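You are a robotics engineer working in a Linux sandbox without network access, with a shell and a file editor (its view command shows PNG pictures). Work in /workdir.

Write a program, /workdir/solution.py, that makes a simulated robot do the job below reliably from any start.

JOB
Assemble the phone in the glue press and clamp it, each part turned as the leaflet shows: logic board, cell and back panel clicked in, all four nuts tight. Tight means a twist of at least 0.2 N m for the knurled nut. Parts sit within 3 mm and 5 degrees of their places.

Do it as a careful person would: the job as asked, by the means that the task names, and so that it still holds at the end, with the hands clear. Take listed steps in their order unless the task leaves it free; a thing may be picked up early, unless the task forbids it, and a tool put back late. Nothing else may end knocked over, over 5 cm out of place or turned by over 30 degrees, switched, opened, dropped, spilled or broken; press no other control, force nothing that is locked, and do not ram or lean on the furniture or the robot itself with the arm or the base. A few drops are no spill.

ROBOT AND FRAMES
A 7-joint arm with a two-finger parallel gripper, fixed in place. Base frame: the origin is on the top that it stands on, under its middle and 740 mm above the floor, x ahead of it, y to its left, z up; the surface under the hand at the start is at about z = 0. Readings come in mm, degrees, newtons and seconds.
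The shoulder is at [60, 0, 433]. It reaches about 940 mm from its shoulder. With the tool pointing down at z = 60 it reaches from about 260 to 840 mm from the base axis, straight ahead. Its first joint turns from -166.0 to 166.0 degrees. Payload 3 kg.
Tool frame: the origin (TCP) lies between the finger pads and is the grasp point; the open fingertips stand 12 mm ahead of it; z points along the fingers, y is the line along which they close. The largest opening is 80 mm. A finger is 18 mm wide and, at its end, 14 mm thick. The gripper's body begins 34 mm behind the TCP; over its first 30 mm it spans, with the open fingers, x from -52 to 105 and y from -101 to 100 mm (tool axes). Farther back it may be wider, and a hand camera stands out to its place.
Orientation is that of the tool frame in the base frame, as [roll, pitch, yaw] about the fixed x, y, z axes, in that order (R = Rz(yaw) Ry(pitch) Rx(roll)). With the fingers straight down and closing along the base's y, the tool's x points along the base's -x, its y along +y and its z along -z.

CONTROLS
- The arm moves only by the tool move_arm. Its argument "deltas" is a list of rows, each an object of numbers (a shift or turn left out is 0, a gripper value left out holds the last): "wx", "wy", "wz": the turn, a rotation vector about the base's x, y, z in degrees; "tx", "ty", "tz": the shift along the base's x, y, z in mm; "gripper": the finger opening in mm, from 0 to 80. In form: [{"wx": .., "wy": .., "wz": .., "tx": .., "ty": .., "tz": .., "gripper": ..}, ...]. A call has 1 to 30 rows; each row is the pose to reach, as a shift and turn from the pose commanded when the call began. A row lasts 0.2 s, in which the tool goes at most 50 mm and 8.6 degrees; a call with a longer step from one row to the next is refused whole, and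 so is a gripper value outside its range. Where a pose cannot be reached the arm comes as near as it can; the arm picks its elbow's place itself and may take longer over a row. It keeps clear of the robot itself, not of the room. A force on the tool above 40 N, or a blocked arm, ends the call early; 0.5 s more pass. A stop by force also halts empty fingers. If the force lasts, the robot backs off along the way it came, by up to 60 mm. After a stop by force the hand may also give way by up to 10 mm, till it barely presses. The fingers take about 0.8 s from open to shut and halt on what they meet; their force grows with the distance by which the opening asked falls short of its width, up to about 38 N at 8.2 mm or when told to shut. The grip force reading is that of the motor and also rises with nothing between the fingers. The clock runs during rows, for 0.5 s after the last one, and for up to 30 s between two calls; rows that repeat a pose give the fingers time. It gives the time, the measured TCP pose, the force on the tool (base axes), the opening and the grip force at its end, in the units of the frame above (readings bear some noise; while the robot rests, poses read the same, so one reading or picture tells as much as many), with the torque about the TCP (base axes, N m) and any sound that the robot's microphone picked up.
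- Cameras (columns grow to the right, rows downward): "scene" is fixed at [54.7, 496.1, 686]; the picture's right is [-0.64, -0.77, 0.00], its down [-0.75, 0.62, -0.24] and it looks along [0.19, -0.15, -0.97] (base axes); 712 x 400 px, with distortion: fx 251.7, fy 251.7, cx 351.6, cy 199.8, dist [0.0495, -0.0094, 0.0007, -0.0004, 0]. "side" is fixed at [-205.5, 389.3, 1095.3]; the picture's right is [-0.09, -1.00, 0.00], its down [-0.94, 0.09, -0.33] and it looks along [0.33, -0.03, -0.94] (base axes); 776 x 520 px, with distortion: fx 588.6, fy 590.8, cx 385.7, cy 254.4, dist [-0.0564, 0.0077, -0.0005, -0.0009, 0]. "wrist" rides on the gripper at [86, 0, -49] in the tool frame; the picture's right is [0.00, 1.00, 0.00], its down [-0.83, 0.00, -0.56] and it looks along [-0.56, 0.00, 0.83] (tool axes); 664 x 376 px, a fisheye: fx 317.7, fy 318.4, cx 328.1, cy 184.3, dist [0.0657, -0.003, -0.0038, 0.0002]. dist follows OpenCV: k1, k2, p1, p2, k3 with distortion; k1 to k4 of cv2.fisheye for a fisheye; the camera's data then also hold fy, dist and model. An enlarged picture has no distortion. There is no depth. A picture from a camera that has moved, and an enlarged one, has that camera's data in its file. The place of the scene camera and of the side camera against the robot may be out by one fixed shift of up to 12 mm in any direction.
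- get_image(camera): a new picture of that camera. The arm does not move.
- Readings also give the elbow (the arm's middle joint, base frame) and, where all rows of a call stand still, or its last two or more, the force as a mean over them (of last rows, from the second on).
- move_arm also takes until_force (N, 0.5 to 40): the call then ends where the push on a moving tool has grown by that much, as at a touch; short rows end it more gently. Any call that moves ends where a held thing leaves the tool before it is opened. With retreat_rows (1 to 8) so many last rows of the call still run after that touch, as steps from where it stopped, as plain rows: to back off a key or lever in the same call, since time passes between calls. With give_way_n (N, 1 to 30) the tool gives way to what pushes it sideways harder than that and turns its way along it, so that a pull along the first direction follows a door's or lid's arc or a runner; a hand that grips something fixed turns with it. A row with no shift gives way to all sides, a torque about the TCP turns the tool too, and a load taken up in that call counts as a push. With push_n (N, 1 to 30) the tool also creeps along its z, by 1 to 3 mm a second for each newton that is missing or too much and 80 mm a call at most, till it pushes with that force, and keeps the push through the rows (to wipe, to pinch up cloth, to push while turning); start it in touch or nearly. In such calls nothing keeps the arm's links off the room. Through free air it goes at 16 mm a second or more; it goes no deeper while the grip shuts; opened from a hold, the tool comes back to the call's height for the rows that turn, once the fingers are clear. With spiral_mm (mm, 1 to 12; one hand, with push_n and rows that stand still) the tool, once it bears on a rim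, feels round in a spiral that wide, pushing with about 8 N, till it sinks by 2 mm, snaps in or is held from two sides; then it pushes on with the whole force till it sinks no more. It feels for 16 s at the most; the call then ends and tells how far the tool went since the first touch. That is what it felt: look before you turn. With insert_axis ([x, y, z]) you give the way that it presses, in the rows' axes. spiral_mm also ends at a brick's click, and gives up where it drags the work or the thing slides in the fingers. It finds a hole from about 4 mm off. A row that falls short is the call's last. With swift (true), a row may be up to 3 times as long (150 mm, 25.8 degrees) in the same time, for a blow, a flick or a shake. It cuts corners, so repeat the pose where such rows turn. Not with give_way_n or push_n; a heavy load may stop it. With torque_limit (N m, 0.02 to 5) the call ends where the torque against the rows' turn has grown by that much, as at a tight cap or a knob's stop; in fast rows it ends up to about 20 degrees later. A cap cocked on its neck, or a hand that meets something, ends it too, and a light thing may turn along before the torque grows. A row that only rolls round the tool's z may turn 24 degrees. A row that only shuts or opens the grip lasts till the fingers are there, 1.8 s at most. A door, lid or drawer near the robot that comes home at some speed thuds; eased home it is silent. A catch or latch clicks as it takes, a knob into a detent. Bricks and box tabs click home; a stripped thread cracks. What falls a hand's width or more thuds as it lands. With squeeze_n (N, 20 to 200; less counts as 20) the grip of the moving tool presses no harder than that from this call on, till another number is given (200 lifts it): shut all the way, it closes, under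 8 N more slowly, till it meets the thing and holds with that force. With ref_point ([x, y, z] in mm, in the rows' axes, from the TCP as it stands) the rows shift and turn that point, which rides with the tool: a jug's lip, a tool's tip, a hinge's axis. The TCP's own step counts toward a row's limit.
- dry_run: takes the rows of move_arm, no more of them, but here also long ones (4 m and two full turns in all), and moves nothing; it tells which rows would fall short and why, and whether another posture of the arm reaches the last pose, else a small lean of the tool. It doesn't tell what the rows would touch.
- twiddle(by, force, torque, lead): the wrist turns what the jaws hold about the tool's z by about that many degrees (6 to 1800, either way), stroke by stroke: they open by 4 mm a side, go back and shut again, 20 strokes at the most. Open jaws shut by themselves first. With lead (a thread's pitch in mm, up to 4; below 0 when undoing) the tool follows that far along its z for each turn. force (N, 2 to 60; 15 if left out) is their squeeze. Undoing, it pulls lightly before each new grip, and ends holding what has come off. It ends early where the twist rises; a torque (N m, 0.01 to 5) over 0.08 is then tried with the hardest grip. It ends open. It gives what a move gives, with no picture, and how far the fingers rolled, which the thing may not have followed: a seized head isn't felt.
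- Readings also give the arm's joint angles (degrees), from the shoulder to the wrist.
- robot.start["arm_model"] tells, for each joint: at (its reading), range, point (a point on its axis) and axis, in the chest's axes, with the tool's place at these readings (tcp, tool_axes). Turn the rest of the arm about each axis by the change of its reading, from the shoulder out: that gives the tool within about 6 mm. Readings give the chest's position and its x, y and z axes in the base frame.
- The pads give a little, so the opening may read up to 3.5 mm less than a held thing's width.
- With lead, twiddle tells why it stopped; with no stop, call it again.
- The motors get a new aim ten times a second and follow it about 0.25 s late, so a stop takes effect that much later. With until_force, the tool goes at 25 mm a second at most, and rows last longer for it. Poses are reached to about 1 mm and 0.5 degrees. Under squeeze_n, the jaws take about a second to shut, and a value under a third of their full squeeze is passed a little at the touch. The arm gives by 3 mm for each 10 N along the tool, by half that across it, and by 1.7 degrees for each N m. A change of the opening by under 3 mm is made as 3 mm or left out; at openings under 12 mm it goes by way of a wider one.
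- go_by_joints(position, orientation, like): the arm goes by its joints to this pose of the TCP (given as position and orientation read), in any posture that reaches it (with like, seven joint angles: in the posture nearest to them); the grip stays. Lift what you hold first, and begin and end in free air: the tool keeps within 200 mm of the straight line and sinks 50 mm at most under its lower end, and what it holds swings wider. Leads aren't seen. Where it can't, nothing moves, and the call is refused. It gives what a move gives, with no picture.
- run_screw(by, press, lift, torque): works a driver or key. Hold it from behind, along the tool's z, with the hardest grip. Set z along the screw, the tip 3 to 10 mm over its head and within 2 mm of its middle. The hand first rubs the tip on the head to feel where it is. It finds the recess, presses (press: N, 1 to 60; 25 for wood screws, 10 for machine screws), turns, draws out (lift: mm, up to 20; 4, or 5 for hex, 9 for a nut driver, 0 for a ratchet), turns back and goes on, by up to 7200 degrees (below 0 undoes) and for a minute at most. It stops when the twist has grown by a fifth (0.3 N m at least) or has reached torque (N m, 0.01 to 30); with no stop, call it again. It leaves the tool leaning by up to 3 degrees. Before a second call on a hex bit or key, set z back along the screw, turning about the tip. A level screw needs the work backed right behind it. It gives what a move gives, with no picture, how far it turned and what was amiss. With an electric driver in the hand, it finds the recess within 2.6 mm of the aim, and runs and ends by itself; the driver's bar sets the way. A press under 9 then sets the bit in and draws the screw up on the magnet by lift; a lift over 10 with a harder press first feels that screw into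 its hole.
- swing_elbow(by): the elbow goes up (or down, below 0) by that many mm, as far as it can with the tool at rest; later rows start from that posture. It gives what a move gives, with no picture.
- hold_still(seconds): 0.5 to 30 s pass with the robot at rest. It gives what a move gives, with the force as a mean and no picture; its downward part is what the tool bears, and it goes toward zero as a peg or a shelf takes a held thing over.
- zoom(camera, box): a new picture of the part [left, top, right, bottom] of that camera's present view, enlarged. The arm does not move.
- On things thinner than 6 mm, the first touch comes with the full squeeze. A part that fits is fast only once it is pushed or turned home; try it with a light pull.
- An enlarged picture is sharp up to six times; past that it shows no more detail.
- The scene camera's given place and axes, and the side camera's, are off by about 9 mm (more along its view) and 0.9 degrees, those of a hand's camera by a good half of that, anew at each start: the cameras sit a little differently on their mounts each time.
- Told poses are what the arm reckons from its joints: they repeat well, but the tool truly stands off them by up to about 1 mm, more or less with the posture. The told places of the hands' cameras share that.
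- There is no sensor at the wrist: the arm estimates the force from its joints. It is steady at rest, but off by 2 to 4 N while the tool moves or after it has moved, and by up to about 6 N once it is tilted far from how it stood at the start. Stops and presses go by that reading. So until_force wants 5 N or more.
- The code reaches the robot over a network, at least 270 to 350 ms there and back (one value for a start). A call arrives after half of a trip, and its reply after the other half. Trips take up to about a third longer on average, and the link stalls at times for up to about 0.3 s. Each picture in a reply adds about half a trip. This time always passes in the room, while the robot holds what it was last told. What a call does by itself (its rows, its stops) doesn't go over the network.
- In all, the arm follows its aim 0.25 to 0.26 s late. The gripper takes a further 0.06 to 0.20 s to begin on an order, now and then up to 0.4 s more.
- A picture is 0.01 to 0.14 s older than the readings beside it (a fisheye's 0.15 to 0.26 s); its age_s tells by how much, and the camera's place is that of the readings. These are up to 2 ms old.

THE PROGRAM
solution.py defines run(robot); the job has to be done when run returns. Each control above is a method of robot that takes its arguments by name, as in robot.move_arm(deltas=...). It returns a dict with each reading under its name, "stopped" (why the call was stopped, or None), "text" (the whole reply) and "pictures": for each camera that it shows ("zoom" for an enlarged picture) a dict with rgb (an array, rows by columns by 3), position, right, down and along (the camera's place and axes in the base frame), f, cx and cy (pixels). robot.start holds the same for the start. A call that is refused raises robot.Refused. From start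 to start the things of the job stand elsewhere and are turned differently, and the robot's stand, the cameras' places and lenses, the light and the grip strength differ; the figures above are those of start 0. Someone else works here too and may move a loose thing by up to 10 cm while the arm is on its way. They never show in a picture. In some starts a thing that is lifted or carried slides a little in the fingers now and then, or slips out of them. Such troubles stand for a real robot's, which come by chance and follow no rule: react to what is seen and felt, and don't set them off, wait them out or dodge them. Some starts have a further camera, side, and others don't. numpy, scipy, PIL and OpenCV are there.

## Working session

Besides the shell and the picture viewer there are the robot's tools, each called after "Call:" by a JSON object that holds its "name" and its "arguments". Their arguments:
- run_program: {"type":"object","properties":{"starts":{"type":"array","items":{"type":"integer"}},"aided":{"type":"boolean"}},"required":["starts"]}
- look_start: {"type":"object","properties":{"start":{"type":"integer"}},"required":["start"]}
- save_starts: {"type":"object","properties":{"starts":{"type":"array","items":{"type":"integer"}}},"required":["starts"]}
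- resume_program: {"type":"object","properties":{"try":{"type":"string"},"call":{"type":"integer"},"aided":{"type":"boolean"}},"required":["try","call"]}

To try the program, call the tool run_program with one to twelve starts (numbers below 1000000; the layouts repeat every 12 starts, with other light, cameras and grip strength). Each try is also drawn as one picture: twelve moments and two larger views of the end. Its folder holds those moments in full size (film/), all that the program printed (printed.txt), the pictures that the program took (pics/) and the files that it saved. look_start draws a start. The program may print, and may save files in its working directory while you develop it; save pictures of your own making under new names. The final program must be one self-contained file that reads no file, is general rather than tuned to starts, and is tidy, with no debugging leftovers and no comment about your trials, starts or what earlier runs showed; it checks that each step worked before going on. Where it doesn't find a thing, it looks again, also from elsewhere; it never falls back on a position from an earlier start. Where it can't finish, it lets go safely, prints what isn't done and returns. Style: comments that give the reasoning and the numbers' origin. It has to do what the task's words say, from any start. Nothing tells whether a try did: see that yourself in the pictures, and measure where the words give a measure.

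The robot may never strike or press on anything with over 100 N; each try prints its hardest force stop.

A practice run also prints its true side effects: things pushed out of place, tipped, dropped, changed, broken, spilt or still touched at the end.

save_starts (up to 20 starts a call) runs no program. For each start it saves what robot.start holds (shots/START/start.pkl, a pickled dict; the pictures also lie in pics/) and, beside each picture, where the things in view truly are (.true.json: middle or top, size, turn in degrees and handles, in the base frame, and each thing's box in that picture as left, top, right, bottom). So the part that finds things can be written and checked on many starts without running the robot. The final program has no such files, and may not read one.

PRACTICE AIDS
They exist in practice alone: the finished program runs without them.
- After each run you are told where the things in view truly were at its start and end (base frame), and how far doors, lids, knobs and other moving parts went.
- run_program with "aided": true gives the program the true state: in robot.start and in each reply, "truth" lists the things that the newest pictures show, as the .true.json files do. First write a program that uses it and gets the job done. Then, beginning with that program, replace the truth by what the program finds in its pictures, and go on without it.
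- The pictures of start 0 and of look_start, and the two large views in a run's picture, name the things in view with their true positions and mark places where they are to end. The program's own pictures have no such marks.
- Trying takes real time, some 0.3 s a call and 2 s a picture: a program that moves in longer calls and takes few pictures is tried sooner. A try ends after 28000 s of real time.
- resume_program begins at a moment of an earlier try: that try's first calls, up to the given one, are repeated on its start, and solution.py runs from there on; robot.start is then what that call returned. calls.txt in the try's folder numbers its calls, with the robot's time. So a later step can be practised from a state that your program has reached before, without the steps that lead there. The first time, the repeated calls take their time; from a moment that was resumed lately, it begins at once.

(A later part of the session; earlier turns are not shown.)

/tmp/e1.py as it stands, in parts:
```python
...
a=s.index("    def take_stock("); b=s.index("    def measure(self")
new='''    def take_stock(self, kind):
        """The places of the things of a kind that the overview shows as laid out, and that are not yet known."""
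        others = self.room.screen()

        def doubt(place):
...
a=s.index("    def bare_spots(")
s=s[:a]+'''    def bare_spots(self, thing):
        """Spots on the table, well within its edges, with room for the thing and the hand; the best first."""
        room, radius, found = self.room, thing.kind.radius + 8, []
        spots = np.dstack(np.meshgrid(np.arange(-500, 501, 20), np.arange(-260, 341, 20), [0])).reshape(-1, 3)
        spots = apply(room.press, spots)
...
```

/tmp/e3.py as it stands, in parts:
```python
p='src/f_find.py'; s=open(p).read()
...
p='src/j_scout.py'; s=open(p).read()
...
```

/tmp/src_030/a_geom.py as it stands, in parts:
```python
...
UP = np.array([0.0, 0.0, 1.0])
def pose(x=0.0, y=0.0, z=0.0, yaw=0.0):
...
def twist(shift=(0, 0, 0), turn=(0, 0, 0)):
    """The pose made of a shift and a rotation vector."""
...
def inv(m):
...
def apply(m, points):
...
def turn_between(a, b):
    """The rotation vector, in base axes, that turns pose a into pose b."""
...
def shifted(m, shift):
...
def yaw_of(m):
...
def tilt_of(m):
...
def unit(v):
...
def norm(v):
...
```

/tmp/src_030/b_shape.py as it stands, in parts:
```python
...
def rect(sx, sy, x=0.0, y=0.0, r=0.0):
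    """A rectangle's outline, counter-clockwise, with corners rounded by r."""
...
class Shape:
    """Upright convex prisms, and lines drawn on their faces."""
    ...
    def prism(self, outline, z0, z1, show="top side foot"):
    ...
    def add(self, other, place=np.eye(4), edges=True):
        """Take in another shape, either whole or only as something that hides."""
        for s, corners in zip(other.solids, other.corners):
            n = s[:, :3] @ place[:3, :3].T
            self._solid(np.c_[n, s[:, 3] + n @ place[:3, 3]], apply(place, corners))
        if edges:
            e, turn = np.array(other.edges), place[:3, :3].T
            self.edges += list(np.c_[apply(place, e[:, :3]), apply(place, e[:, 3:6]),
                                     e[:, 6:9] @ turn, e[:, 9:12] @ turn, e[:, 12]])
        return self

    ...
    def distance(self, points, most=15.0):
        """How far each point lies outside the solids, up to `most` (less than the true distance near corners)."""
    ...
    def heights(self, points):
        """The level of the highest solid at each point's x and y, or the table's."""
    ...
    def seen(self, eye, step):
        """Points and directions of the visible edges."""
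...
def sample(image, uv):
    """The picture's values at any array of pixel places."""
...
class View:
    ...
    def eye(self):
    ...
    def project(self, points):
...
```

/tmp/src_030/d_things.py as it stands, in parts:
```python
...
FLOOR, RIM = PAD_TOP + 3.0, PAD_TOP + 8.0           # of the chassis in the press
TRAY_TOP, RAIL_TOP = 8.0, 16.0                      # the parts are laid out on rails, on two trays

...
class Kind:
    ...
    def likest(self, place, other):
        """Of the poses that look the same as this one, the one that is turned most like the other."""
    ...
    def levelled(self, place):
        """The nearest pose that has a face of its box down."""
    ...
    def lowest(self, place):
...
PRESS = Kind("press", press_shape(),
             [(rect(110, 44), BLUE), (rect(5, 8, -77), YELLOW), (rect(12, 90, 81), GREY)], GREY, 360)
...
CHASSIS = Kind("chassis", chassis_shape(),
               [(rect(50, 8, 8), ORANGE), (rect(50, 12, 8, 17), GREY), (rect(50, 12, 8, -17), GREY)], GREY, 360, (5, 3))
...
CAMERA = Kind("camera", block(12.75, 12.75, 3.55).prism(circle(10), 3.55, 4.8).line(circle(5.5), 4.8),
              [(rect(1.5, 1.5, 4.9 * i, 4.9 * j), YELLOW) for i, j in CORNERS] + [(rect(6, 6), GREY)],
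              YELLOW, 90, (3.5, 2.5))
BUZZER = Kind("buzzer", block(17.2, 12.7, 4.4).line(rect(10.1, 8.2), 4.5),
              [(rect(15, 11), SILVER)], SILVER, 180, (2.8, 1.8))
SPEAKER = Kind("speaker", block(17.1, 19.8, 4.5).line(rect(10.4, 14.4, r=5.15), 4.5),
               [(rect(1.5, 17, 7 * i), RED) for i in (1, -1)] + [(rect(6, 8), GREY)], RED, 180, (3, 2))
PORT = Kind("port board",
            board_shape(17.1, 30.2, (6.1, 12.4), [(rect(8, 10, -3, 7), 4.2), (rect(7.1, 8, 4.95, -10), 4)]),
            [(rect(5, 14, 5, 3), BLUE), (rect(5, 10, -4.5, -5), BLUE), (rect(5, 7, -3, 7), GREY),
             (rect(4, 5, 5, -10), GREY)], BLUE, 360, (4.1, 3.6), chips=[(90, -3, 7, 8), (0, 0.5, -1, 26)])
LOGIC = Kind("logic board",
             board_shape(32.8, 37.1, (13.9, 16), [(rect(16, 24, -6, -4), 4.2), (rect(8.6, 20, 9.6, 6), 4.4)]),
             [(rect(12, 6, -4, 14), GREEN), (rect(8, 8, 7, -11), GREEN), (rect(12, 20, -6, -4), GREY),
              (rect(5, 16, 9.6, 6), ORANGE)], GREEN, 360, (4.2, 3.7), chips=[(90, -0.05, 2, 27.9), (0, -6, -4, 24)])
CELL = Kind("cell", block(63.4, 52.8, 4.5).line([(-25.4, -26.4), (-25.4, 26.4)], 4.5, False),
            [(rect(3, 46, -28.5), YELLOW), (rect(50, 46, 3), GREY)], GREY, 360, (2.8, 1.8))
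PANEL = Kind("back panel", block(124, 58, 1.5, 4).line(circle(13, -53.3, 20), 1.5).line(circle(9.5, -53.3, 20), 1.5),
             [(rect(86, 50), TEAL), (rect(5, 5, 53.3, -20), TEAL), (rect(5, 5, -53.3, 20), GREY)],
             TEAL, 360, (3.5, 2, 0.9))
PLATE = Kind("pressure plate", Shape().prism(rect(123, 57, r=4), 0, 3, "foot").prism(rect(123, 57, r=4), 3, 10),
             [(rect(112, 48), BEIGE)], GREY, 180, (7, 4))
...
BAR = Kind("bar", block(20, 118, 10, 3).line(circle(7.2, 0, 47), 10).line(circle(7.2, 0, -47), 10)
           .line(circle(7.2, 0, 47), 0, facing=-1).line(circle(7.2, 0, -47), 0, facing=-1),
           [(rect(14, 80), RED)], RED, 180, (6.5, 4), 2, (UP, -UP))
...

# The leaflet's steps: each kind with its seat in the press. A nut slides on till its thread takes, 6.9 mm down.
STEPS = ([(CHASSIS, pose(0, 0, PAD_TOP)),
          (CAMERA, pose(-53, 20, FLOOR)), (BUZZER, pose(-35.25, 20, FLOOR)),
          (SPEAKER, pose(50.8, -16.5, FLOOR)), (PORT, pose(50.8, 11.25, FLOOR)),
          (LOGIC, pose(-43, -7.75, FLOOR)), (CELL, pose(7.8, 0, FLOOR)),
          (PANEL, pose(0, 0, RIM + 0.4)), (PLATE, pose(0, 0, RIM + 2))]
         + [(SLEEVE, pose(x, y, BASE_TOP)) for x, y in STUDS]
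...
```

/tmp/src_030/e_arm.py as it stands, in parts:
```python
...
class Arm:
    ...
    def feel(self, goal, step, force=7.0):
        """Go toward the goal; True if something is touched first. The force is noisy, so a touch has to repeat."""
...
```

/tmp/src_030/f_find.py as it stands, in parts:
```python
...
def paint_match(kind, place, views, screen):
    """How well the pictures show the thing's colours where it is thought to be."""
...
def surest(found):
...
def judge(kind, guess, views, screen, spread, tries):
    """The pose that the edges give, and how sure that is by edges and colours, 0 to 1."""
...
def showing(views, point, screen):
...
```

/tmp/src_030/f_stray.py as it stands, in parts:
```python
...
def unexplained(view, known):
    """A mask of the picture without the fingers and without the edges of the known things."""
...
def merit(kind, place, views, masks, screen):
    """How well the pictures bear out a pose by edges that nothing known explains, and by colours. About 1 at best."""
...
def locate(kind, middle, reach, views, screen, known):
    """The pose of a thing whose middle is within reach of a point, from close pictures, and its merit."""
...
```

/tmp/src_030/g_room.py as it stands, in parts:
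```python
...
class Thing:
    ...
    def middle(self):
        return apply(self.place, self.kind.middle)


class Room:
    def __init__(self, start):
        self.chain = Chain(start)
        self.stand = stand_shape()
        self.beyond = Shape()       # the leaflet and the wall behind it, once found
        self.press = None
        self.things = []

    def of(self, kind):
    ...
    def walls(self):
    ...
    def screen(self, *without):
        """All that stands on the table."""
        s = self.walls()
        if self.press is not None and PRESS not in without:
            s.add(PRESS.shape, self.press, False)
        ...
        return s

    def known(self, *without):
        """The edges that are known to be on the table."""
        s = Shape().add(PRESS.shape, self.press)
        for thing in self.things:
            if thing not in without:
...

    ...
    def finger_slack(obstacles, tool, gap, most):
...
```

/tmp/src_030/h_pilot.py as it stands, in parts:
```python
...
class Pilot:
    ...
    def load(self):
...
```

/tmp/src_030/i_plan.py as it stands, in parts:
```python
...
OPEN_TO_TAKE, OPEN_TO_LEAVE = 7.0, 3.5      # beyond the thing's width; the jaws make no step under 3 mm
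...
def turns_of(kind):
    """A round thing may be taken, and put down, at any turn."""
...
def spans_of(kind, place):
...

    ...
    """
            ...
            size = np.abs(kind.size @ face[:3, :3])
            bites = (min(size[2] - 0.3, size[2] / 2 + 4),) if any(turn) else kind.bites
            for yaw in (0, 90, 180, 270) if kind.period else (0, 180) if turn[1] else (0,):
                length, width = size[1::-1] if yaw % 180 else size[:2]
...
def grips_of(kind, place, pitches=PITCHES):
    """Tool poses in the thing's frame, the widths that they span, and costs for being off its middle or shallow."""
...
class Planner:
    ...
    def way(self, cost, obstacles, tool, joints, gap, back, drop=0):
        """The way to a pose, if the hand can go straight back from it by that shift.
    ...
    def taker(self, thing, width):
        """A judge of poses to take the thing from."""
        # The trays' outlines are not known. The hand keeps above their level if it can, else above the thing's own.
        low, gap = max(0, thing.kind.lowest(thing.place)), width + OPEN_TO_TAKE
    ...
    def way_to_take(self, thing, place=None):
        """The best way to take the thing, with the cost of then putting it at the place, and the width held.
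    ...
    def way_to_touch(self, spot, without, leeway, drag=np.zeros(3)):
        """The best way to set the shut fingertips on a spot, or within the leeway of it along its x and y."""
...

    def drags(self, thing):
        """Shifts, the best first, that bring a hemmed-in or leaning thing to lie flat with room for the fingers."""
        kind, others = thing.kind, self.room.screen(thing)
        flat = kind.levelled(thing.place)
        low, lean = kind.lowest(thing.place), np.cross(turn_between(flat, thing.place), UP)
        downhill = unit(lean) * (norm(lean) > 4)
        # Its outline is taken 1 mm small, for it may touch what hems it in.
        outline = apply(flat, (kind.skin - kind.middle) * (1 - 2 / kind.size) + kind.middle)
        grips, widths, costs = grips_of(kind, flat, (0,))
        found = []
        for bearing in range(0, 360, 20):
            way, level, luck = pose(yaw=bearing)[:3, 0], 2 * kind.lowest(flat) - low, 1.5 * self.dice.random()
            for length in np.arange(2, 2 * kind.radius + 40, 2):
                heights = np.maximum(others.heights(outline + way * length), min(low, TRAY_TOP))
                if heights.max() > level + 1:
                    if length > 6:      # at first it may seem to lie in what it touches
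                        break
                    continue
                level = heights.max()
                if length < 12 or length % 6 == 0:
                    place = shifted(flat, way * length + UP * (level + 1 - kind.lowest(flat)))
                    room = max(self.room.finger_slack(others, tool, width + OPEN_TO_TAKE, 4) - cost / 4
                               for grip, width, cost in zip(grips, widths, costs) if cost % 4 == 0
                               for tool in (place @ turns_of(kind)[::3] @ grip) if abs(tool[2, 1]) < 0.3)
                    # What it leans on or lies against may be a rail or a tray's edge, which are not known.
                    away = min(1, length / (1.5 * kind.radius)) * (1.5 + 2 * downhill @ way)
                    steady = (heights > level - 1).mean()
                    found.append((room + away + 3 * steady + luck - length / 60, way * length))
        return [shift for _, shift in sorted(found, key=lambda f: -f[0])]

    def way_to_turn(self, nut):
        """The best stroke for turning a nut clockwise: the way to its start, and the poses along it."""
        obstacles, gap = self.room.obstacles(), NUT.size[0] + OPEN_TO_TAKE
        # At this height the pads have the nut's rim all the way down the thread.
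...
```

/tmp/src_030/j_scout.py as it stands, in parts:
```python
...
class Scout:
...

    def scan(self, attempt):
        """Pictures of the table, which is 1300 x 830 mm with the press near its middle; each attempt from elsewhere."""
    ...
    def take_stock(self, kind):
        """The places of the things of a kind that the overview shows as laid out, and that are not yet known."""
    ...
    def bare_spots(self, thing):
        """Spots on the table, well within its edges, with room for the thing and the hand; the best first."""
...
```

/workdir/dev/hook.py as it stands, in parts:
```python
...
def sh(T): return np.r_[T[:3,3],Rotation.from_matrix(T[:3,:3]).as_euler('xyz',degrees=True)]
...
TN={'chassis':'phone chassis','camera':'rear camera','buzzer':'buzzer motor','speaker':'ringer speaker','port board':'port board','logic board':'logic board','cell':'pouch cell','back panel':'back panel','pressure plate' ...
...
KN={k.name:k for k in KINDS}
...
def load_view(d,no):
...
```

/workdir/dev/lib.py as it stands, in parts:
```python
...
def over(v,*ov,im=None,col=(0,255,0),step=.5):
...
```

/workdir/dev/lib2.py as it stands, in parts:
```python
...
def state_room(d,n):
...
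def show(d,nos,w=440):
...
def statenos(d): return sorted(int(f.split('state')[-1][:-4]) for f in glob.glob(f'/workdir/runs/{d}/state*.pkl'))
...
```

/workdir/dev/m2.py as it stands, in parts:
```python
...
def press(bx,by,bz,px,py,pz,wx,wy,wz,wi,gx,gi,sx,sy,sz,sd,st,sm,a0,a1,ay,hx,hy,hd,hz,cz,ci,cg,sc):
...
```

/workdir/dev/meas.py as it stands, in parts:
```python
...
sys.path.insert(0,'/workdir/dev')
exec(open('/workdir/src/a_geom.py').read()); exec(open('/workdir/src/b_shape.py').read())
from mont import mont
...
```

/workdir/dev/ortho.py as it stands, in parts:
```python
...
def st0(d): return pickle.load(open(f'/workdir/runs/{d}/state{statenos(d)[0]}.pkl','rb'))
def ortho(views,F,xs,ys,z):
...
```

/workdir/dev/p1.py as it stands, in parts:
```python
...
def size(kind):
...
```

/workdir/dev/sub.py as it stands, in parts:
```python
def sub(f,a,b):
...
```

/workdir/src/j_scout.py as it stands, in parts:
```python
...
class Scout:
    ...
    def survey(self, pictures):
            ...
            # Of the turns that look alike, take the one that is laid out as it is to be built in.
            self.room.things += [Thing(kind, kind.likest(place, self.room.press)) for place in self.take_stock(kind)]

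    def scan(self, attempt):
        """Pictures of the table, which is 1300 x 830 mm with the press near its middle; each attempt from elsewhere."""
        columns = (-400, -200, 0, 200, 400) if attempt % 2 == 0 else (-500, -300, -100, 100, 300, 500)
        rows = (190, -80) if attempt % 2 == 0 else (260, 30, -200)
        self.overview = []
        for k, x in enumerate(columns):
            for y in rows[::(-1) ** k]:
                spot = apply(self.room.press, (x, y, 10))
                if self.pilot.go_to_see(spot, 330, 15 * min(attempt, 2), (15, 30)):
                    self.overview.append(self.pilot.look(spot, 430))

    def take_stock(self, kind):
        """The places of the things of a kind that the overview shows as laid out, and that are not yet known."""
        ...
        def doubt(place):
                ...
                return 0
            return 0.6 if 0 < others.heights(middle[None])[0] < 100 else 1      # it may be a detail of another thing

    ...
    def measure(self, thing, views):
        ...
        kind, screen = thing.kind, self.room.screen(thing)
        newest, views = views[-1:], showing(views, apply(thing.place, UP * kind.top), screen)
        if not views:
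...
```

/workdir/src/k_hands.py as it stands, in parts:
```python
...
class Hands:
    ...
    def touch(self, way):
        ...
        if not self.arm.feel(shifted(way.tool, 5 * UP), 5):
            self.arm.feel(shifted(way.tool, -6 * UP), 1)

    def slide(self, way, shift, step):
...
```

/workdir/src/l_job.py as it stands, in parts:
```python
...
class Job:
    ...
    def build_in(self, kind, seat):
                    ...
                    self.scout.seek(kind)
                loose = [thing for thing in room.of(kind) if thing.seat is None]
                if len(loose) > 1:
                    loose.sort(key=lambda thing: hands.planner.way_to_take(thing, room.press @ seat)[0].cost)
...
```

```bash
cd /workdir && cat > /tmp/e.py <<'E'
exec(open('dev/sub.py').read())
sub('src/d_things.py','TRAY_TOP, RAIL_TOP = 8.0, 16.0                      # the parts are laid out on rails, on two trays','TRAY_TOP, RAIL_TOP = 8.0, 16.0                      # the parts are laid out on rails and blocks, on two trays')
sub('src/d_things.py','''# The leaflet's steps:''','''
def tray(outline, slots, pegs=()):
    """A tray's shape, and its slots: the kinds that are laid out on it, each with its x and y."""
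    s = Shape().prism(outline, 0, TRAY_TOP, "top")
    for kind, x, y in slots:
        blocks = ([rect(14, 8, 0, 28 * j) for j in (1, -1)] if kind is BAR else
                  [rect(8, 43, 40 * i) for i in (1, -1)] if kind.size[0] > 100 else [rect(*0.7 * kind.size[:2])])
        for outline in blocks:
            s.prism(outline + (x, y), TRAY_TOP, RAIL_TOP, "top")
    for x, y in pegs:
        s.prism(rect(5, 5, x, y), TRAY_TOP, 12.6, "top")
    return s, slots


TRAYS = [tray(rect(309, 229, -80, -70), [(CHASSIS, 0, 0), (PANEL, -160, 0), (CELL, -185, -135), (LOGIC, -110, -145),
                                         (CAMERA, -40, -150), (BUZZER, 20, -150), (SPEAKER, -40, -95), (PORT, 20, -90)]),
         tray(rect(299.5, 230.5, 70, -74), [(PLATE, 0, 0), (BAR, -40, -123), (BAR, 30, -123)],
              [(x, 5.6 - 53.3 * k) for x in (135, 190) for k in range(4)])]

# The leaflet's steps:''')
sub('src/g_room.py','''        self.press = None
        self.things = []''','''        self.trays = Shape()
        self.press = None
        self.things = []''')
sub('src/g_room.py','''        s = self.walls()
        if self.press''','''        s = self.walls().add(self.trays, edges=False)
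        if self.press''')
sub('src/g_room.py','''        s = Shape().add(PRESS.shape, self.press)
''','''        s = Shape().add(PRESS.shape, self.press).add(self.trays)
''')
sub('src/b_shape.py','''        if edges:
            e, turn''','''        if edges and other.edges:
            e, turn''')
sub('src/j_scout.py','''            self.room.things += [Thing(kind, kind.likest(place, self.room.press)) for place in self.take_stock(kind)]
''','''            self.room.things += [Thing(kind, kind.likest(place, self.room.press)) for place in self.take_stock(kind)]
        for shape, slots in TRAYS:
            self.find_tray(shape, slots)

    def find_tray(self, shape, slots):
        """Look for the tray under each of its parts in turn, for one may have been moved."""
        for kind, x, y in slots:
            for thing in self.room.of(kind):
                guess = pose(*thing.place[:2, 3], 0, yaw_of(thing.place)) @ pose(-x, -y)
                place, support = fit(shape, guess, self.overview, (3, 3, 0.1, 0.02, 0.02, 1), self.room.screen(), 0.6, 2)
                if support > 0.5:
                    self.room.trays.add(shape, pose(*place[:2, 3], 0, yaw_of(place)))
                    return
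''')
sub('src/j_scout.py','''            return 0.6 if 0 < others.heights(middle[None])[0] < 100 else 1      # it may be a detail of another thing''','''            # What seems to lie on the press, a block or another thing may be a detail of that.
            return 0.6 if TRAY_TOP + 1 < others.heights(middle[None])[0] < 100 else 1''')
sub('src/j_scout.py','''showing(views, apply(thing.place, UP * kind.top), screen)''','''showing(views, thing.summit, screen)''')
sub('src/g_room.py','''        return apply(self.place, self.kind.middle)

''','''        return apply(self.place, self.kind.middle)

    @property
    def summit(self):
        """The point over its middle that is as high as it reaches, whichever way up it lies."""
        return self.middle + UP * (self.middle[2] - self.kind.lowest(self.place))

''')
sub('src/i_plan.py','''        # The trays' outlines are not known. The hand keeps above their level if it can, else above the thing's own.''','''        # A tray may have been pushed. The hand keeps above the trays' level if it can, else above the thing's own.''')
sub('src/i_plan.py','''            for yaw in (0, 90, 180, 270) if kind.period else (0, 180) if turn[1] else (0,):''','''            for yaw in (0, 90, 180, 270) if kind.period or turn[1] else (0,):''')
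sub('src/k_hands.py','''            self.arm.feel(shifted(way.tool, -6 * UP), 1)
''','''            self.arm.feel(shifted(way.tool, -6 * UP), 0.5)
''')
sub('src/l_job.py','''                loose = [thing for thing in room.of(kind) if thing.seat is None]
''','''                # One that has fallen comes first, for it may lie on the seat.
                loose = [thing for thing in room.of(kind) if thing.seat is None]
                loose = [thing for thing in loose if thing.stray] or loose
''')
E
python3 /tmp/e.py && grep -n "def pose" -A4 src/a_geom.py && cat > /tmp/a.py <<'E'
exec(open('dev/ortho.py').read())
class P: pass
out={}
for d in sorted(glob.glob('runs/030*'))+sorted(glob.glob('runs/028*')):
    d=d.split('/')[-1]; st=st0(d); room=state_room(d,statenos(d)[0]); p=P(); p.arm=P(); p.arm.tcp=shifted(room.press,100*UP); p.room=room; sc=Scout(p); sc.overview=[load_view(d,n) for n in st['overview']]
    F=[]; _f=fit
    def fit(*a): r=_f(*a); F.append((round(r[1],2),sh(inv(a[1])@r[0])[[0,1,5]].round(1).tolist())); return r
    t=time.time(); nb=len(sc.bare_spots(room.of(PANEL)[0]))
    for s in TRAYS: sc.find_tray(*s)
    fit=_f; print(d[-2:],F,len(room.trays.solids),f'{time.time()-t:.1f}',nb,len(sc.bare_spots(room.of(PANEL)[0]))); out[d]=room.trays.__dict__
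pickle.dump(out,open('/tmp/trays.pkl','wb'))
E
python3 /tmp/a.py
```

```text
25:def pose(x=0.0, y=0.0, z=0.0, yaw=0.0):
26-    c, s = np.cos(np.radians(yaw)), np.sin(np.radians(yaw))
27-    return np.array([[c, -s, 0, x], [s, c, 0, y], [0, 0, 1, z], [0, 0, 0, 1.0]])
28-
29-
48 [(0.81, [0.1, 0.5, -0.2]), (0.85, [-0.2, 0.2, -0.0])] 26 2.1 1 2
49 [(0.79, [0.2, 0.2, -0.1]), (0.75, [-0.1, -0.4, -0.0])] 26 2.1 8 7
50 [(0.6, [0.0, -0.1, -0.1]), (0.65, [0.4, -0.4, -0.1])] 26 2.7 8 7
51 [(0.71, [0.5, 0.6, -0.1]), (0.77, [0.2, -0.5, 0.0])] 26 2.3 2 1
52 [(0.6, [-0.0, 0.5, 0.1]), (0.65, [-0.6, -1.5, 0.2])] 26 2.7 10 9
53 [(0.85, [0.2, 0.5, 0.0]), (0.77, [-0.1, -0.4, 0.0])] 26 2.2 11 10
54 [(0.81, [0.1, 0.1, -0.0]), (0.74, [-0.2, -1.3, 0.1])] 26 2.2 10 10
55 [(0.82, [0.1, -0.0, -0.0]), (0.75, [-0.3, -0.0, -0.1])] 26 2.0 5 5
56 [(0.85, [0.4, 0.2, 0.0]), (0.78, [-0.2, -1.1, -0.1])] 26 2.0 8 8
57 [(0.71, [-1.2, -0.5, -0.1]), (0.72, [-0.3, 0.2, -0.1])] 26 1.9 4 3
58 [(0.69, [-0.3, 0.5, 0.1]), (0.53, [-0.9, -0.7, 0.1])] 26 2.4 2 2
59 [(0.82, [0.0, 0.3, -0.1]), (0.74, [-0.2, -1.3, 0.0])] 26 2.1 5 3
36 [(0.76, [0.3, 0.7, 0.0]), (0.8, [0.2, -1.1, -0.1])] 26 2.0 2 2
37 [(0.76, [0.6, 0.2, -0.2]), (0.65, [-0.4, 0.3, 0.1])] 26 1.9 7 6
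38 [(0.47, [0.8, 0.1, -0.5]), (0.58, [-0.3, 0.8, 0.2]), (0.65, [-0.4, -1.1, 0.2])] 26 2.9 7 7
39 [(0.66, [-0.1, 0.5, 0.2]), (0.66, [0.0, -1.3, -0.1])] 26 1.7 4 3
40 [(0.83, [-0.0, 0.2, -0.1]), (0.76, [0.1, 0.4, 0.0])] 26 1.6 11 10
41 [(0.77, [-0.1, 0.2, -0.1]), (0.81, [0.1, -0.2, 0.0])] 26 1.9 12 11
42 [(0.81, [0.3, -0.1, 0.2]), (0.71, [-0.1, -1.2, 0.2])] 26 1.9 10 9
43 [(0.78, [-0.0, -0.2, 0.0]), (0.63, [-0.6, -0.9, -0.0])] 26 1.8 5 5
44 [(0.89, [0.1, 0.0, 0.0]), (0.64, [-0.8, -0.5, -0.0])] 26 1.8 12 11
45 [(0.81, [0.1, 0.3, -0.1]), (0.81, [-0.4, -0.1, 0.0])] 26 1.7 4 2
46 [(0.81, [0.0, 0.0, 0.0]), (0.76, [-0.1, -0.8, 0.1])] 26 1.8 1 1
47 [(0.81, [-0.0, 0.5, -0.0]), (0.66, [-0.1, -0.6, -0.1])] 26 2.0 4 3
```

```bash
cd /workdir && cat > /tmp/e.py <<'E'
exec(open('dev/sub.py').read())
s=open('src/j_scout.py').read()
a=s.index('    def find_tray'); b=s.index('    def scan')
s=s[:a]+'''    def find_tray(self, shape, slots):
        """Look for the tray under each of its three largest parts, for one of them may have been moved."""
        guesses = [pose(*thing.place[:2, 3], 0, yaw_of(thing.place)) @ pose(-x, -y)
                   for kind, x, y in slots[:3] for thing in self.room.of(kind)]
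        place, support = surest([(None, 0)] + [
            fit(shape, guess, self.overview, (3, 3, 0.1, 0.02, 0.02, 1), self.room.screen(), 0, 1) for guess in guesses])
        if support > 0.35:
            self.room.trays.add(shape, pose(*place[:2, 3], 0, yaw_of(place)))

'''+s[b:]
open('src/j_scout.py','w').write(s)
s=open('src/i_plan.py').read()
a=s.index('    def drags'); b=s.index('    def way_to_turn')
s=s[:a]+'''    def drags(self, thing):
        """Shifts, the best first, that bring a hemmed-in or leaning thing to lie flat with room for the fingers."""
        kind, others = thing.kind, self.room.screen(thing)
        flat = kind.levelled(thing.place)
        low, lean = kind.lowest(thing.place), np.cross(turn_between(flat, thing.place), UP)
        downhill = unit(lean) * (norm(lean) > 4)
        # Its outline is taken 1 mm small, for it may touch what hems it in.
        outline = apply(flat, (kind.skin - kind.middle) * (1 - 2 / kind.size) + kind.middle)
        grips, widths, costs = grips_of(kind, flat, (0,))
        # The lanes between the press and the trays run along the press's axes, or nearly.
        bearings = np.r_[yaw_of(self.room.press) + np.arange(0, 360, 22.5), yaw_of(flat) + np.arange(0, 360, 90)]
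        found = []
        for bearing in bearings:
            way, level, luck = pose(yaw=bearing)[:3, 0], 2 * kind.lowest(flat) - low, 1.5 * self.dice.random()
            for length in np.arange(2, 2 * kind.radius + 40, 2):
                heights = others.heights(outline + way * length)
                if heights.max() > level + 1:
                    if length > 6:      # at first it may seem to lie in what it touches
                        break
                    continue
                level = heights.max()
                if length < 12 or length % 6 == 0:
                    place = shifted(flat, way * length + UP * (level + 1 - kind.lowest(flat)))
                    room = max(self.room.finger_slack(others, tool, width + OPEN_TO_TAKE, 4) - cost / 4
                               for grip, width, cost in zip(grips, widths, costs) if cost % 4 == 0
                               for tool in (place @ turns_of(kind)[::3] @ grip) if abs(tool[2, 1]) < 0.3)
                    # What it leans on or lies against may also be something that is not known.
                    away = min(1, length / (1.5 * kind.radius)) * (1.5 + 2 * downhill @ way)
                    steady = (heights > level - 1).mean()
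                    found.append((room + away + 3 * steady + luck - length / 60, way * length))
        return [shift for _, shift in sorted(found, key=lambda f: -f[0])]

'''+s[b:]
open('src/i_plan.py','w').write(s)
E
python3 /tmp/e.py && cat > dev/t31.py <<'E'
"""planner on the first measured pose after each drop of a run, with the trays"""
exec(open('/workdir/dev/ortho.py').read())
TR=pickle.load(open('/tmp/trays.pkl','rb'))
def cases(run):
    for d in sorted(glob.glob(f'/workdir/runs/{run}*')):
        dd=d.split('/')[-1]; S=statenos(dd); kind=None; want=False
        for l in open(d+'/log.txt'):
            b=l[12:].strip()
            m=re.match(r'(take|seek) (%s)'%'|'.join(KN),b)
            if m: kind=KN[m[2]]
            if b.startswith('== done'): want=True
            m=re.match(r'measure -> True \[.*?,.*?\] \[(.*?)\].*TRUE',b)
            if m and want:
                want=False; x=np.array(m[1].split(),float); T=np.eye(4); T[:3,3]=x[:3]; T[:3,:3]=Rotation.from_euler('xyz',x[3:],degrees=True).as_matrix(); n=int(l[:4])
                sn=max(s for s in S if s<=n); room=state_room(dd,sn); room.trays.__dict__.update(TR[dd]); st=pickle.load(open(f'{d}/state{sn}.pkl','rb'))
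                K=[t for t in room.of(kind) if t.seat is None]
                if len(room.of(kind))==kind.count and K: room.things.remove(min(K,key=lambda t:norm(t.place[:3,3]-T[:3,3])))
                th=Thing(kind,T,True); room.things.append(th); i=len(STEPS)+8-st['left']
                yield dd,n,room,th,STEPS[min(i,len(STEPS)-1)][1]
if __name__=='__main__':
  for dd,n,room,th,seat in cases('030'):
    if int(dd[-2:])%2!=int(sys.argv[1]): continue
    p=Planner(room); w=p.way_to_take(th,room.press@seat)[0]
    if w.tool is not None: continue
    w=p.way_to_take(th)[0]; at=apply(inv(room.press),th.middle).round().astype(int).tolist(); msg=f'{dd[-2:]} {n} {th.kind.name} {at} t{tilt_of(th.place):.0f}'
    if w.tool is not None: continue
    points = apply(th.place, th.kind.skin); top = points[np.linalg.norm((points - th.middle)[:, :2], axis=1) < 9, 2].max(); t=time.time()
    spot, leeway = pose(*th.middle[:2], top, yaw_of(th.place)), np.full(2, min(10, th.kind.radius)); D=p.drags(th); got=None
    for s in D[:24:3]:
        if p.way_to_touch(spot,th,leeway,s).tool is not None: got=s; break
    if got is None: print(msg,'NO DRAG',len(D),flush=True); continue
    f=shifted(th.kind.levelled(th.place),got); lv=room.screen(th).heights(apply(f,(th.kind.skin-th.kind.middle)*.9+th.kind.middle)).max(); th.place=shifted(f,UP*(lv-th.kind.lowest(f)))
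    print(msg,'drag',(got@room.press[:3,:3])[:2].round(),'then level',round(lv),f'{p.way_to_take(th)[0].cost:.0f}',f'{time.time()-t:.0f}s',flush=True)
E
(python3 dev/t31.py 0 > /tmp/o0 2>&1 & python3 dev/t31.py 1 > /tmp/o1 2>&1; wait); cat /tmp/o0 /tmp/o1
```

```text
50 271 port board [42, 9, 21] t170 drag [-6. -6.] then level 18 inf 1s
52 518 back panel [-32, 117, 13] t154 drag [-89.  37.] then level 0 26 1s
52 1022 bar [140, 51, 4] t0 drag [  0. 126.] then level 0 1 1s
56 134 camera [-53, 21, 20] t1 drag [4. 0.] then level 18 inf 3s
56 327 port board [107, 14, 7] t159 drag [21. 21.] then level 8 29 0s
56 594 back panel [-21, 113, 1] t0 drag [-39.  16.] then level 0 5 1s
56 1978 bar [107, -30, 10] t35 drag [30. -1.] then level 8 1 0s
49 191 buzzer [-18, -101, 7] t55 NO DRAG 0
49 362 port board [24, 2, 21] t180 drag [-17.  -7.] then level 18 27 0s
49 465 logic board [-257, -50, 10] t179 drag [  0. -60.] then level 0 26 0s
49 945 sleeve [206, 178, 9] t90 drag [23. 19.] then level 0 10 2s
53 417 logic board [-43, -8, 21] t0 drag [ 4. -0.] then level 19 inf 1s
53 506 back panel [-394, 37, 15] t13 drag [-161.  -67.] then level 0 inf 1s
53 823 sleeve [106, -15, 8] t90 drag [ 9. -8.] then level 0 22 4s
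53 1015 bar [113, 27, 5] t0 drag [  -0. -108.] then level 0 1 1s
55 289 buzzer [-37, 20, 16] t1 drag [18. -0.] then level 15 1 0s
57 911 sleeve [-18, -51, 24] t0 drag [ -0. -36.] then level 0 1 1s
59 97 camera [-120, 14, 2] t0 drag [ 0. 54.] then level 0 1 0s
59 303 speaker [-54, 56, 15] t180 drag [-16.  39.] then level 0 27 0s
59 413 port board [-106, 5, 4] t13 drag [ 0. 48.] then level 0 2 1s
```

```bash
cd /workdir && cat > /tmp/e.py <<'E'
exec(open('dev/sub.py').read())
sub('src/i_plan.py','''            bites = (min(size[2] - 0.3, size[2] / 2 + 4),) if any(turn) else kind.bites
''','''            deep = min(size[2] - 0.3, size[2] / 2 + 4)      # a round thing on its side has to be held below its middle
            bites = kind.bites if not any(turn) else (deep,) if turn[1] and not kind.period else (deep, deep / 2)
''')
sub('src/i_plan.py','''            for length in np.arange(2, 2 * kind.radius + 40, 2):
                heights = others''','''            found.append((luck + 2 * downhill @ way - 30, way * 15))        # blindly, if nothing else will do
            for length in np.arange(2, 2 * kind.radius + 40, 2):
                heights = others''')
sub('src/i_plan.py','''                    found.append((room + away + 3 * steady + luck - length / 60, way * length))
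''','''                    # Far out, or beside something tall, the hand has few ways to take it.
                    middle = apply(place, kind.middle)
                    cramped = (max(0, norm((middle - self.chain.shoulder)[:2]) - 680) / 30
                               + (130 - walls.distance(middle[None] + 70 * UP, 130)[0]) / 30)
                    found.append((room + away + 3 * steady + luck - cramped - length / 60, way * length))
''')
sub('src/i_plan.py','''        kind, others = thing.kind, self.room.screen(thing)
        flat''','''        kind, others, walls = thing.kind, self.room.screen(thing), self.room.walls()
        flat''')
E
python3 /tmp/e.py; cat > dev/t32.py <<'E'
"""replay of the close looks in seek whose merit was borderline"""
exec(open('/workdir/dev/ortho.py').read())
TR=pickle.load(open('/tmp/trays.pkl','rb'))
def looks(run,lo,hi):
    for d in sorted(glob.glob(f'/workdir/runs/{run}*')):
        dd=d.split('/')[-1]; S=statenos(dd); kind=None; inleads=False; seen=[]
        for l in open(d+'/log.txt'):
            b=l[12:].strip()
            m=re.match(r'(take|seek) (%s)'%'|'.join(KN),b)
            if m: kind=KN[m[2]]
            if b.startswith('leads'): inleads='->' not in b
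            m=re.match(r'locate -> \[(\d+), (\d+)\] \[(.*?)\] \[(.*?)\] t\d+ merit (\S+) TRUE \[(.*?)\] t(\d+)',b)
            if m and not inleads:
                n=int(l[:4]); p,f,t=(np.array(m[k].split(),float) for k in (3,4,6)); near=norm(t-p)<20+kind.radius/4
                if not lo<float(m[5])<hi or sum(k is kind and norm(q-f)<8 for k,q in seen)>=1: continue
                seen.append((kind,f)); sn=max(s for s in S if s<=n); room=state_room(dd,sn); room.trays.__dict__.update(TR[dd])
                K=[x for x in room.of(kind) if x.seat is None]
                if len(room.of(kind))==kind.count and K: room.things.remove(min(K,key=lambda x:norm(x.middle-t)))
                yield dd,[int(m[1]),int(m[2])],room,kind,p,float(m[5])
def near_truth(v,kind,mid): return min([norm(x['centre']-mid) for x in v.truth if x['name']==TN[kind.name]]+[999])
if __name__=='__main__':
  for i,(dd,nos,room,kind,p,old) in enumerate(looks('030',.07,.5)):
    if i%2!=int(sys.argv[1]): continue
    V=[load_view(dd,n) for n in nos]; sc=room.screen(); T,w=locate(kind,p,20+kind.radius/4,V,sc,room.known()); T2,sure=judge(kind,T,V,sc,(1,1,1,2,2,2),2); mid=apply(T,kind.middle)
    print(dd[-2:],nos[0],kind.name[:6],'OK ' if near_truth(V[-1],kind,mid)<6 else 'bad',f'{old:.2f} {w:.2f} sure {sure:.2f} paint {paint_match(kind,T,V,sc):.2f} t{tilt_of(T):.0f}',apply(inv(room.press),mid).round().astype(int).tolist(),flush=True)
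E
python3 - <<'E'
import sys; sys.argv=['x']; __name__='x'
exec(open('/workdir/dev/t32.py').read()); print(len(list(looks('030',.07,.5))))
E
sed -n 1,60p src/f_find.py
```

```text
64
# ----------------------------------------------------------------------------
# Searching a picture for a kind of thing.
# ----------------------------------------------------------------------------


def chroma(rgb):
    """Colours as complex numbers: the angle is the hue, the size the saturation."""
    r, g, b = np.moveaxis(np.asarray(rgb, np.float32), -1, 0)
    return (r - (g + b) / 2 + 0.866j * (g - b)) / (r + g + b + 40)


def likeness(seen, colour):
    """How well chromas fit a paint, 0 to 1. Glare pales a colour, and a cast shifts it by up to 0.05."""
    want = complex(chroma(colour))
    if abs(want) < 0.01:
        return np.exp(-np.abs(seen / 0.12) ** 2)
    turned = seen * abs(want) / want
    pale = np.maximum(0.55 * abs(want) - turned.real, 0) / (0.03 + 0.12 * abs(want))
    loud = np.maximum(turned.real - 2 * abs(want), 0) / 0.05
    return np.exp(-pale ** 2 - loud ** 2 - (turned.imag / (0.05 + 0.3 * np.abs(turned.real))) ** 2)


def patch_points(outline):
    low, high = outline.min(0), outline.max(0)
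    return np.stack(np.meshgrid(*np.linspace(low, high, 6).T), -1).reshape(-1, 2)


def paint_match(kind, place, views, screen):
    """How well the pictures show the thing's colours where it is thought to be."""
    facing = [unit(apply(inv(place), view.eye) - kind.middle)[2] for view in views]
    patches, worth = [(at_height(patch_points(outline), kind.top - 0.5), colour) for outline, colour in kind.paint], 1
    if max(facing) > 0.3:
        views = [view for view, share in zip(views, facing) if share > 0.3]
    else:
        # Its top is turned away. A plain underside says less than a top of several colours.
        worth = 1 if all(colour == kind.under for _, colour in patches) else 0.7
        patches = [((kind.skin - kind.middle) * 0.6 + kind.middle, kind.under)]
    marks = []
    for points, colour in patches:
        points, seen = apply(place, points), []
        for view in views:
            if (shown := view.shows(points, screen)).sum() > 8:
                rgb = sample(view.rgb, view.project(points[shown]))
                # A light paint reads 95 or more; the chassis's floor and the plate's foam some 50 or less.
                light = np.clip((rgb.mean(1) - 50) / 35, 0, 1) if colour in (BEIGE, SILVER) else 1
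                seen.append((likeness(chroma(rgb), colour) * light).mean())
        if seen:
            marks.append(min(seen) if colour == GREY else max(seen))        # glare can make any one view grey
    return worth * float(np.exp(np.log(np.array(marks) + 0.05).mean()) / 1.05) if marks else 0.5


def edge_field(tones):
    """Per pixel, the edge's doubled direction as a complex number whose size nears 1 for a clear edge."""
    gx, gy = (cv2.Sobel(tones, cv2.CV_32F, *order) / 8 for order in ((1, 0), (0, 1)))
    strength = (gx * gx + gy * gy).sum(2) + 0.02 ** 2
    field = np.dstack([(gx * gx - gy * gy).sum(2) / strength, 2 * (gx * gy).sum(2) / strength])
    return cv2.GaussianBlur(field, (0, 0), 0.7).view(np.complex64)[..., 0]


def agreement(view, field, points, directions):
```

```bash
cd /workdir && (python3 dev/t32.py 0 > /tmp/o0 2>&1 & python3 dev/t32.py 1 > /tmp/o1 2>&1; wait); cat /tmp/o0 /tmp/o1 | grep "OK " | awk '{for(i=1;i<=NF;i++) if($i=="sure") if($(i-1)<0.36) print}'; echo; cat /tmp/o0 /tmp/o1 | grep -v "OK "
```

```text
49 474 logic  OK  0.15 0.10 sure 0.74 paint 0.70 t179 [-257, -50, 9]
55 65 chassi OK  0.09 0.09 sure 0.26 paint 0.45 t6 [9, 129, 3]
56 523 cell OK  0.20 0.20 sure 0.83 paint 0.98 t3 [-60, 118, 0]
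58 1363 nut OK  0.16 0.16 sure 0.80 paint 1.00 t1 [-38, -5, 40]
59 596 back p OK  0.45 0.33 sure 0.81 paint 0.97 t2 [1, 0, 26]
50 684 cell OK  0.14 0.05 sure 0.58 paint 0.99 t24 [10, 2, 17]
51 556 back p OK  0.27 0.27 sure 0.94 paint 0.97 t0 [0, 0, 25]
52 1313 nut OK  0.10 0.10 sure 0.33 paint 0.80 t124 [-34, 21, 52]
53 905 sleeve OK  0.33 0.30 sure 0.77 paint 0.85 t90 [280, -76, 8]

48 786 sleeve bad 0.26 0.00 sure 0.47 paint 0.93 t126 [177, 112, 4]
49 1410 nut bad 0.44 0.44 sure 0.61 paint 0.70 t90 [-136, -186, 14]
50 692 cell bad 0.08 0.08 sure 0.44 paint 0.66 t111 [-64, 223, 33]
50 1802 sleeve bad 0.16 0.01 sure 0.37 paint 0.98 t99 [-174, 1, 7]
50 1866 sleeve bad 0.14 0.01 sure 0.50 paint 1.00 t86 [-297, -72, 10]
50 2406 bar bad 0.44 0.46 sure 0.75 paint 1.00 t12 [-23, -78, 14]
51 407 logic  bad 0.15 0.12 sure 0.28 paint 0.46 t1 [-160, -224, 2]
51 658 pressu bad 0.44 0.44 sure 0.65 paint 0.83 t0 [552, 302, 4]
51 919 sleeve bad 0.39 0.02 sure 0.42 paint 0.90 t73 [-210, -184, 3]
52 308 port b bad 0.09 0.03 sure 0.36 paint 0.55 t91 [-175, 52, 13]
52 891 sleeve bad 0.08 0.00 sure 0.21 paint 0.99 t136 [198, 127, 6]
53 1099 bar bad 0.37 0.21 sure 0.47 paint 0.80 t179 [118, -20, 4]
54 269 speake bad 0.12 0.12 sure 0.33 paint 0.96 t89 [-23, 72, 22]
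55 77 chassi bad 0.08 0.09 sure 0.43 paint 0.57 t109 [24, 91, 64]
55 89 chassi bad 0.20 -0.01 sure 0.30 paint 0.61 t107 [-161, 56, 34]
55 121 chassi bad 0.29 0.03 sure 0.47 paint 0.70 t109 [-185, 37, 27]
56 1780 sleeve bad 0.33 0.00 sure 0.59 paint 0.50 t80 [-184, 54, 6]
58 560 pressu bad 0.32 0.35 sure 0.52 paint 0.84 t15 [64, 102, 17]
58 817 sleeve bad 0.24 0.00 sure 0.35 paint 0.97 t141 [291, 117, 4]
59 847 sleeve bad 0.34 0.00 sure 0.40 paint 0.50 t58 [-313, -134, -1]
48 675 sleeve bad 0.19 -0.01 sure 0.29 paint 0.96 t96 [252, 111, 7]
48 1118 nut bad 0.08 0.01 sure 0.20 paint 0.31 t89 [-30, -365, 30]
49 1330 nut bad 0.36 0.36 sure 0.78 paint 1.00 t1 [-151, -37, 7]
50 93 camera bad 0.12 0.15 sure 0.30 paint 0.69 t29 [-71, 44, 45]
50 741 cell bad 0.10 0.10 sure 0.40 paint 0.60 t88 [-325, -113, 44]
50 1655 sleeve bad 0.33 0.05 sure 0.32 paint 0.95 t171 [-34, 19, 40]
50 1818 sleeve bad 0.08 -0.00 sure 0.22 paint 0.50 t158 [169, 108, 1]
50 1870 sleeve bad 0.19 0.00 sure 0.22 paint 0.50 t138 [257, 110, -1]
50 2422 bar bad 0.09 0.12 sure 0.67 paint 1.00 t4 [-12, -87, 4]
51 911 sleeve bad 0.18 0.20 sure 0.40 paint 0.99 t90 [-235, -90, 15]
51 1039 sleeve bad 0.33 0.24 sure 0.76 paint 0.93 t90 [-277, -83, 16]
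52 321 port b bad 0.12 0.03 sure 0.21 paint 0.26 t160 [-177, 45, 29]
52 806 sleeve bad 0.12 0.12 sure 0.34 paint 0.86 t88 [82, -75, 25]
52 1059 bar bad 0.43 0.38 sure 0.64 paint 1.00 t179 [144, 95, 3]
53 1120 bar bad 0.25 0.06 sure 0.40 paint 0.70 t180 [120, -44, 5]
54 1219 nut bad 0.44 0.39 sure 0.85 paint 1.00 t44 [119, -38, 11]
55 73 chassi bad 0.15 0.01 sure 0.38 paint 0.69 t91 [-175, 60, 9]
55 85 chassi bad 0.12 0.12 sure 0.43 paint 0.61 t68 [86, 215, 35]
55 93 chassi bad 0.24 0.08 sure 0.33 paint 0.63 t109 [-153, 92, 33]
56 362 port b bad 0.09 0.10 sure 0.36 paint 0.69 t154 [258, 143, 27]
56 848 sleeve bad 0.17 -0.03 sure 0.33 paint 0.88 t17 [39, -50, 37]
56 2039 bar bad 0.37 0.10 sure 0.54 paint 1.00 t179 [117, 6, 6]
58 343 port b bad 0.12 0.05 sure 0.22 paint 0.22 t166 [-155, -13, 10]
58 687 sleeve bad 0.18 0.17 sure 0.29 paint 0.56 t118 [155, 222, 41]
59 289 speake bad 0.15 0.13 sure 0.38 paint 0.70 t79 [-46, 58, 26]
59 831 sleeve bad 0.11 0.11 sure 0.26 paint 0.68 t81 [-123, -16, 7]
59 968 sleeve bad 0.15 0.01 sure 0.30 paint 0.51 t96 [-130, -13, 2]
```

```bash
cd /workdir && cat > /tmp/a.py <<'E'
import sys; __name__='x'
exec(open('/workdir/dev/t32.py').read())
dd='030_start55'; room=state_room(dd,51); room.trays.__dict__.update(TR[dd]); room.things=[t for t in room.things if t.kind is not CHASSIS]
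V=[load_view(dd,n) for n in (65,67)]; k=CHASSIS; sc=room.screen(); masks=[unexplained(v,room.known()) for v in V]; ims=[]
for yaw in (112,-112,68,-68):
    T=pose(361,-207,4,yaw)@twist(turn=(180,0,0))@pose(0,0,-4); T,s=fit(k.shape,T,V,(3,3,3,3,3,3),sc,.85,4)
    print(yaw,sh(T),s,paint_match(k,T,V,sc),merit(k,T,V,masks,sc))
    if yaw==-112: ims+=[over(v,(k.shape,T)) for v in V]
show(dd,[65]+ims,440)
print(sample(V[0].rgb,V[0].project(np.array([[361,-207,8.]]))))
E
python3 /tmp/a.py
```

```text
112 [ 360.11 -206.76    7.89 -178.63   -0.7   112.4 ] 0.2046632170677185 0.5996771097183227 -0.12389717037214473
-112 [ 359.73 -206.82    8.01  179.07    0.31 -112.39] 0.9756097793579102 0.5963360369205475 0.5082833306430625
68 [ 359.73 -206.82    7.85 -179.25   -0.49   67.65] 0.8909550309181213 0.5968073427677154 0.5038567775246504
-68 [ 359.26 -209.39    5.31  179.18    3.14  -68.54] 0.19655437767505646 0.5967300295829773 -0.027136995517190277
[[24 22 19]]
```

View /workdir/v/a.png

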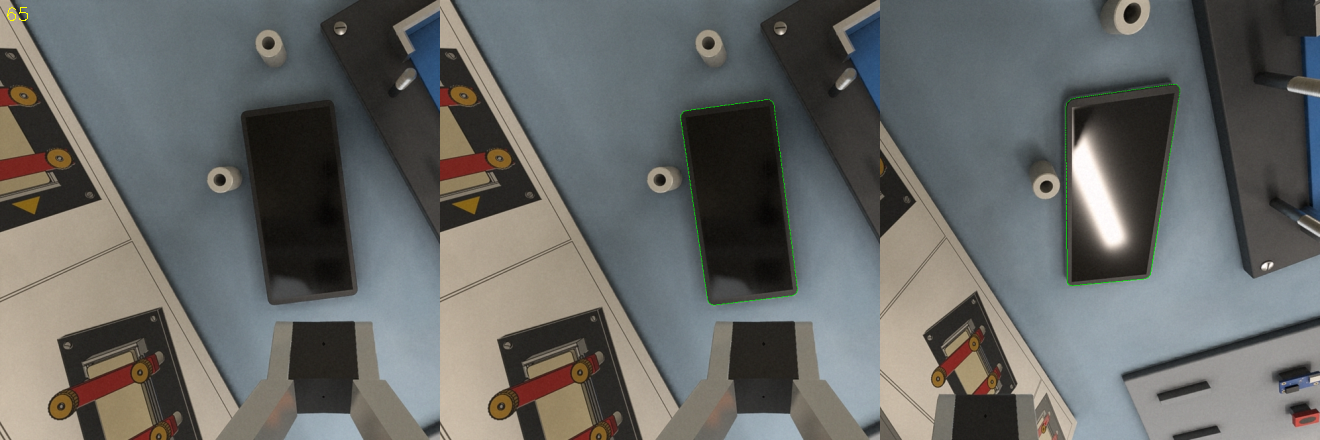

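```bash
cd /workdir && cat > /tmp/a.py <<'E'
import sys; __name__='x'
exec(open('/workdir/dev/t32.py').read())
dd='030_start55'; room=state_room(dd,51); room.trays.__dict__.update(TR[dd]); room.things=[t for t in room.things if t.kind is not CHASSIS]
print([l for l in open(f'runs/{dd}/log.txt') if 'locate' in l and l.startswith('  67')])
V=[load_view(dd,n) for n in (65,67)]; k=CHASSIS; sc=room.screen()
_f=fit
def fit(s,g,*a):
    r=_f(s,g,*a); print(apply(g,k.middle).round(),round(tilt_of(g)),round(yaw_of(g)),'->',apply(r[0],k.middle).round(),round(tilt_of(r[0])),round(r[1],2)); return r
locate(k,np.array([326.,-201,23]),20+k.radius/4,V,sc,room.known())
E
python3 /tmp/a.py | head -14
```

```text
['  67    203  locate -> [65, 67] [ 387. -218.   31.] [ 359. -209.    3.] t6 merit 0.09 TRUE [ 361 -207    4] t180 y-112 [6s]\n']
[ 310. -183.   24.] 112 -138 -> [ 310. -185.   28.] 113 0.2
[ 302. -221.   16.] 68 -118 -> [ 300. -223.   16.] 63 0.19
[ 306. -221.   12.] 90 90 -> [ 304. -222.    2.] 89 0.21
[ 315. -200.   41.] 112 42 -> [ 313. -197.   38.] 113 0.33
[ 302. -217.   37.] 90 -69 -> [ 300. -216.   34.] 90 0.19
[ 306. -221.   12.] 90 -90 -> [ 304. -221.    2.] 90 0.19
[ 302. -217.    7.] 90 111 -> [ 302. -218.    6.] 93 0.16
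[ 302. -208.    3.] 112 132 -> [ 300. -198.    2.] 113 0.55
[ 315. -229.   37.] 113 -28 -> [ 313. -229.   37.] 113 0.19
[ 310. -221.   24.] 113 -69 -> [ 310. -222.   27.] 113 0.53
[ 298. -204.    3.] 68 -69 -> [ 295. -203.    5.] 66 0.26
[ 306. -221.   24.] 68 62 -> [ 305. -222.   28.] 65 0.17
[ 306. -221.   16.] 113 159 -> [ 305. -222.   15.] 113 0.6
```

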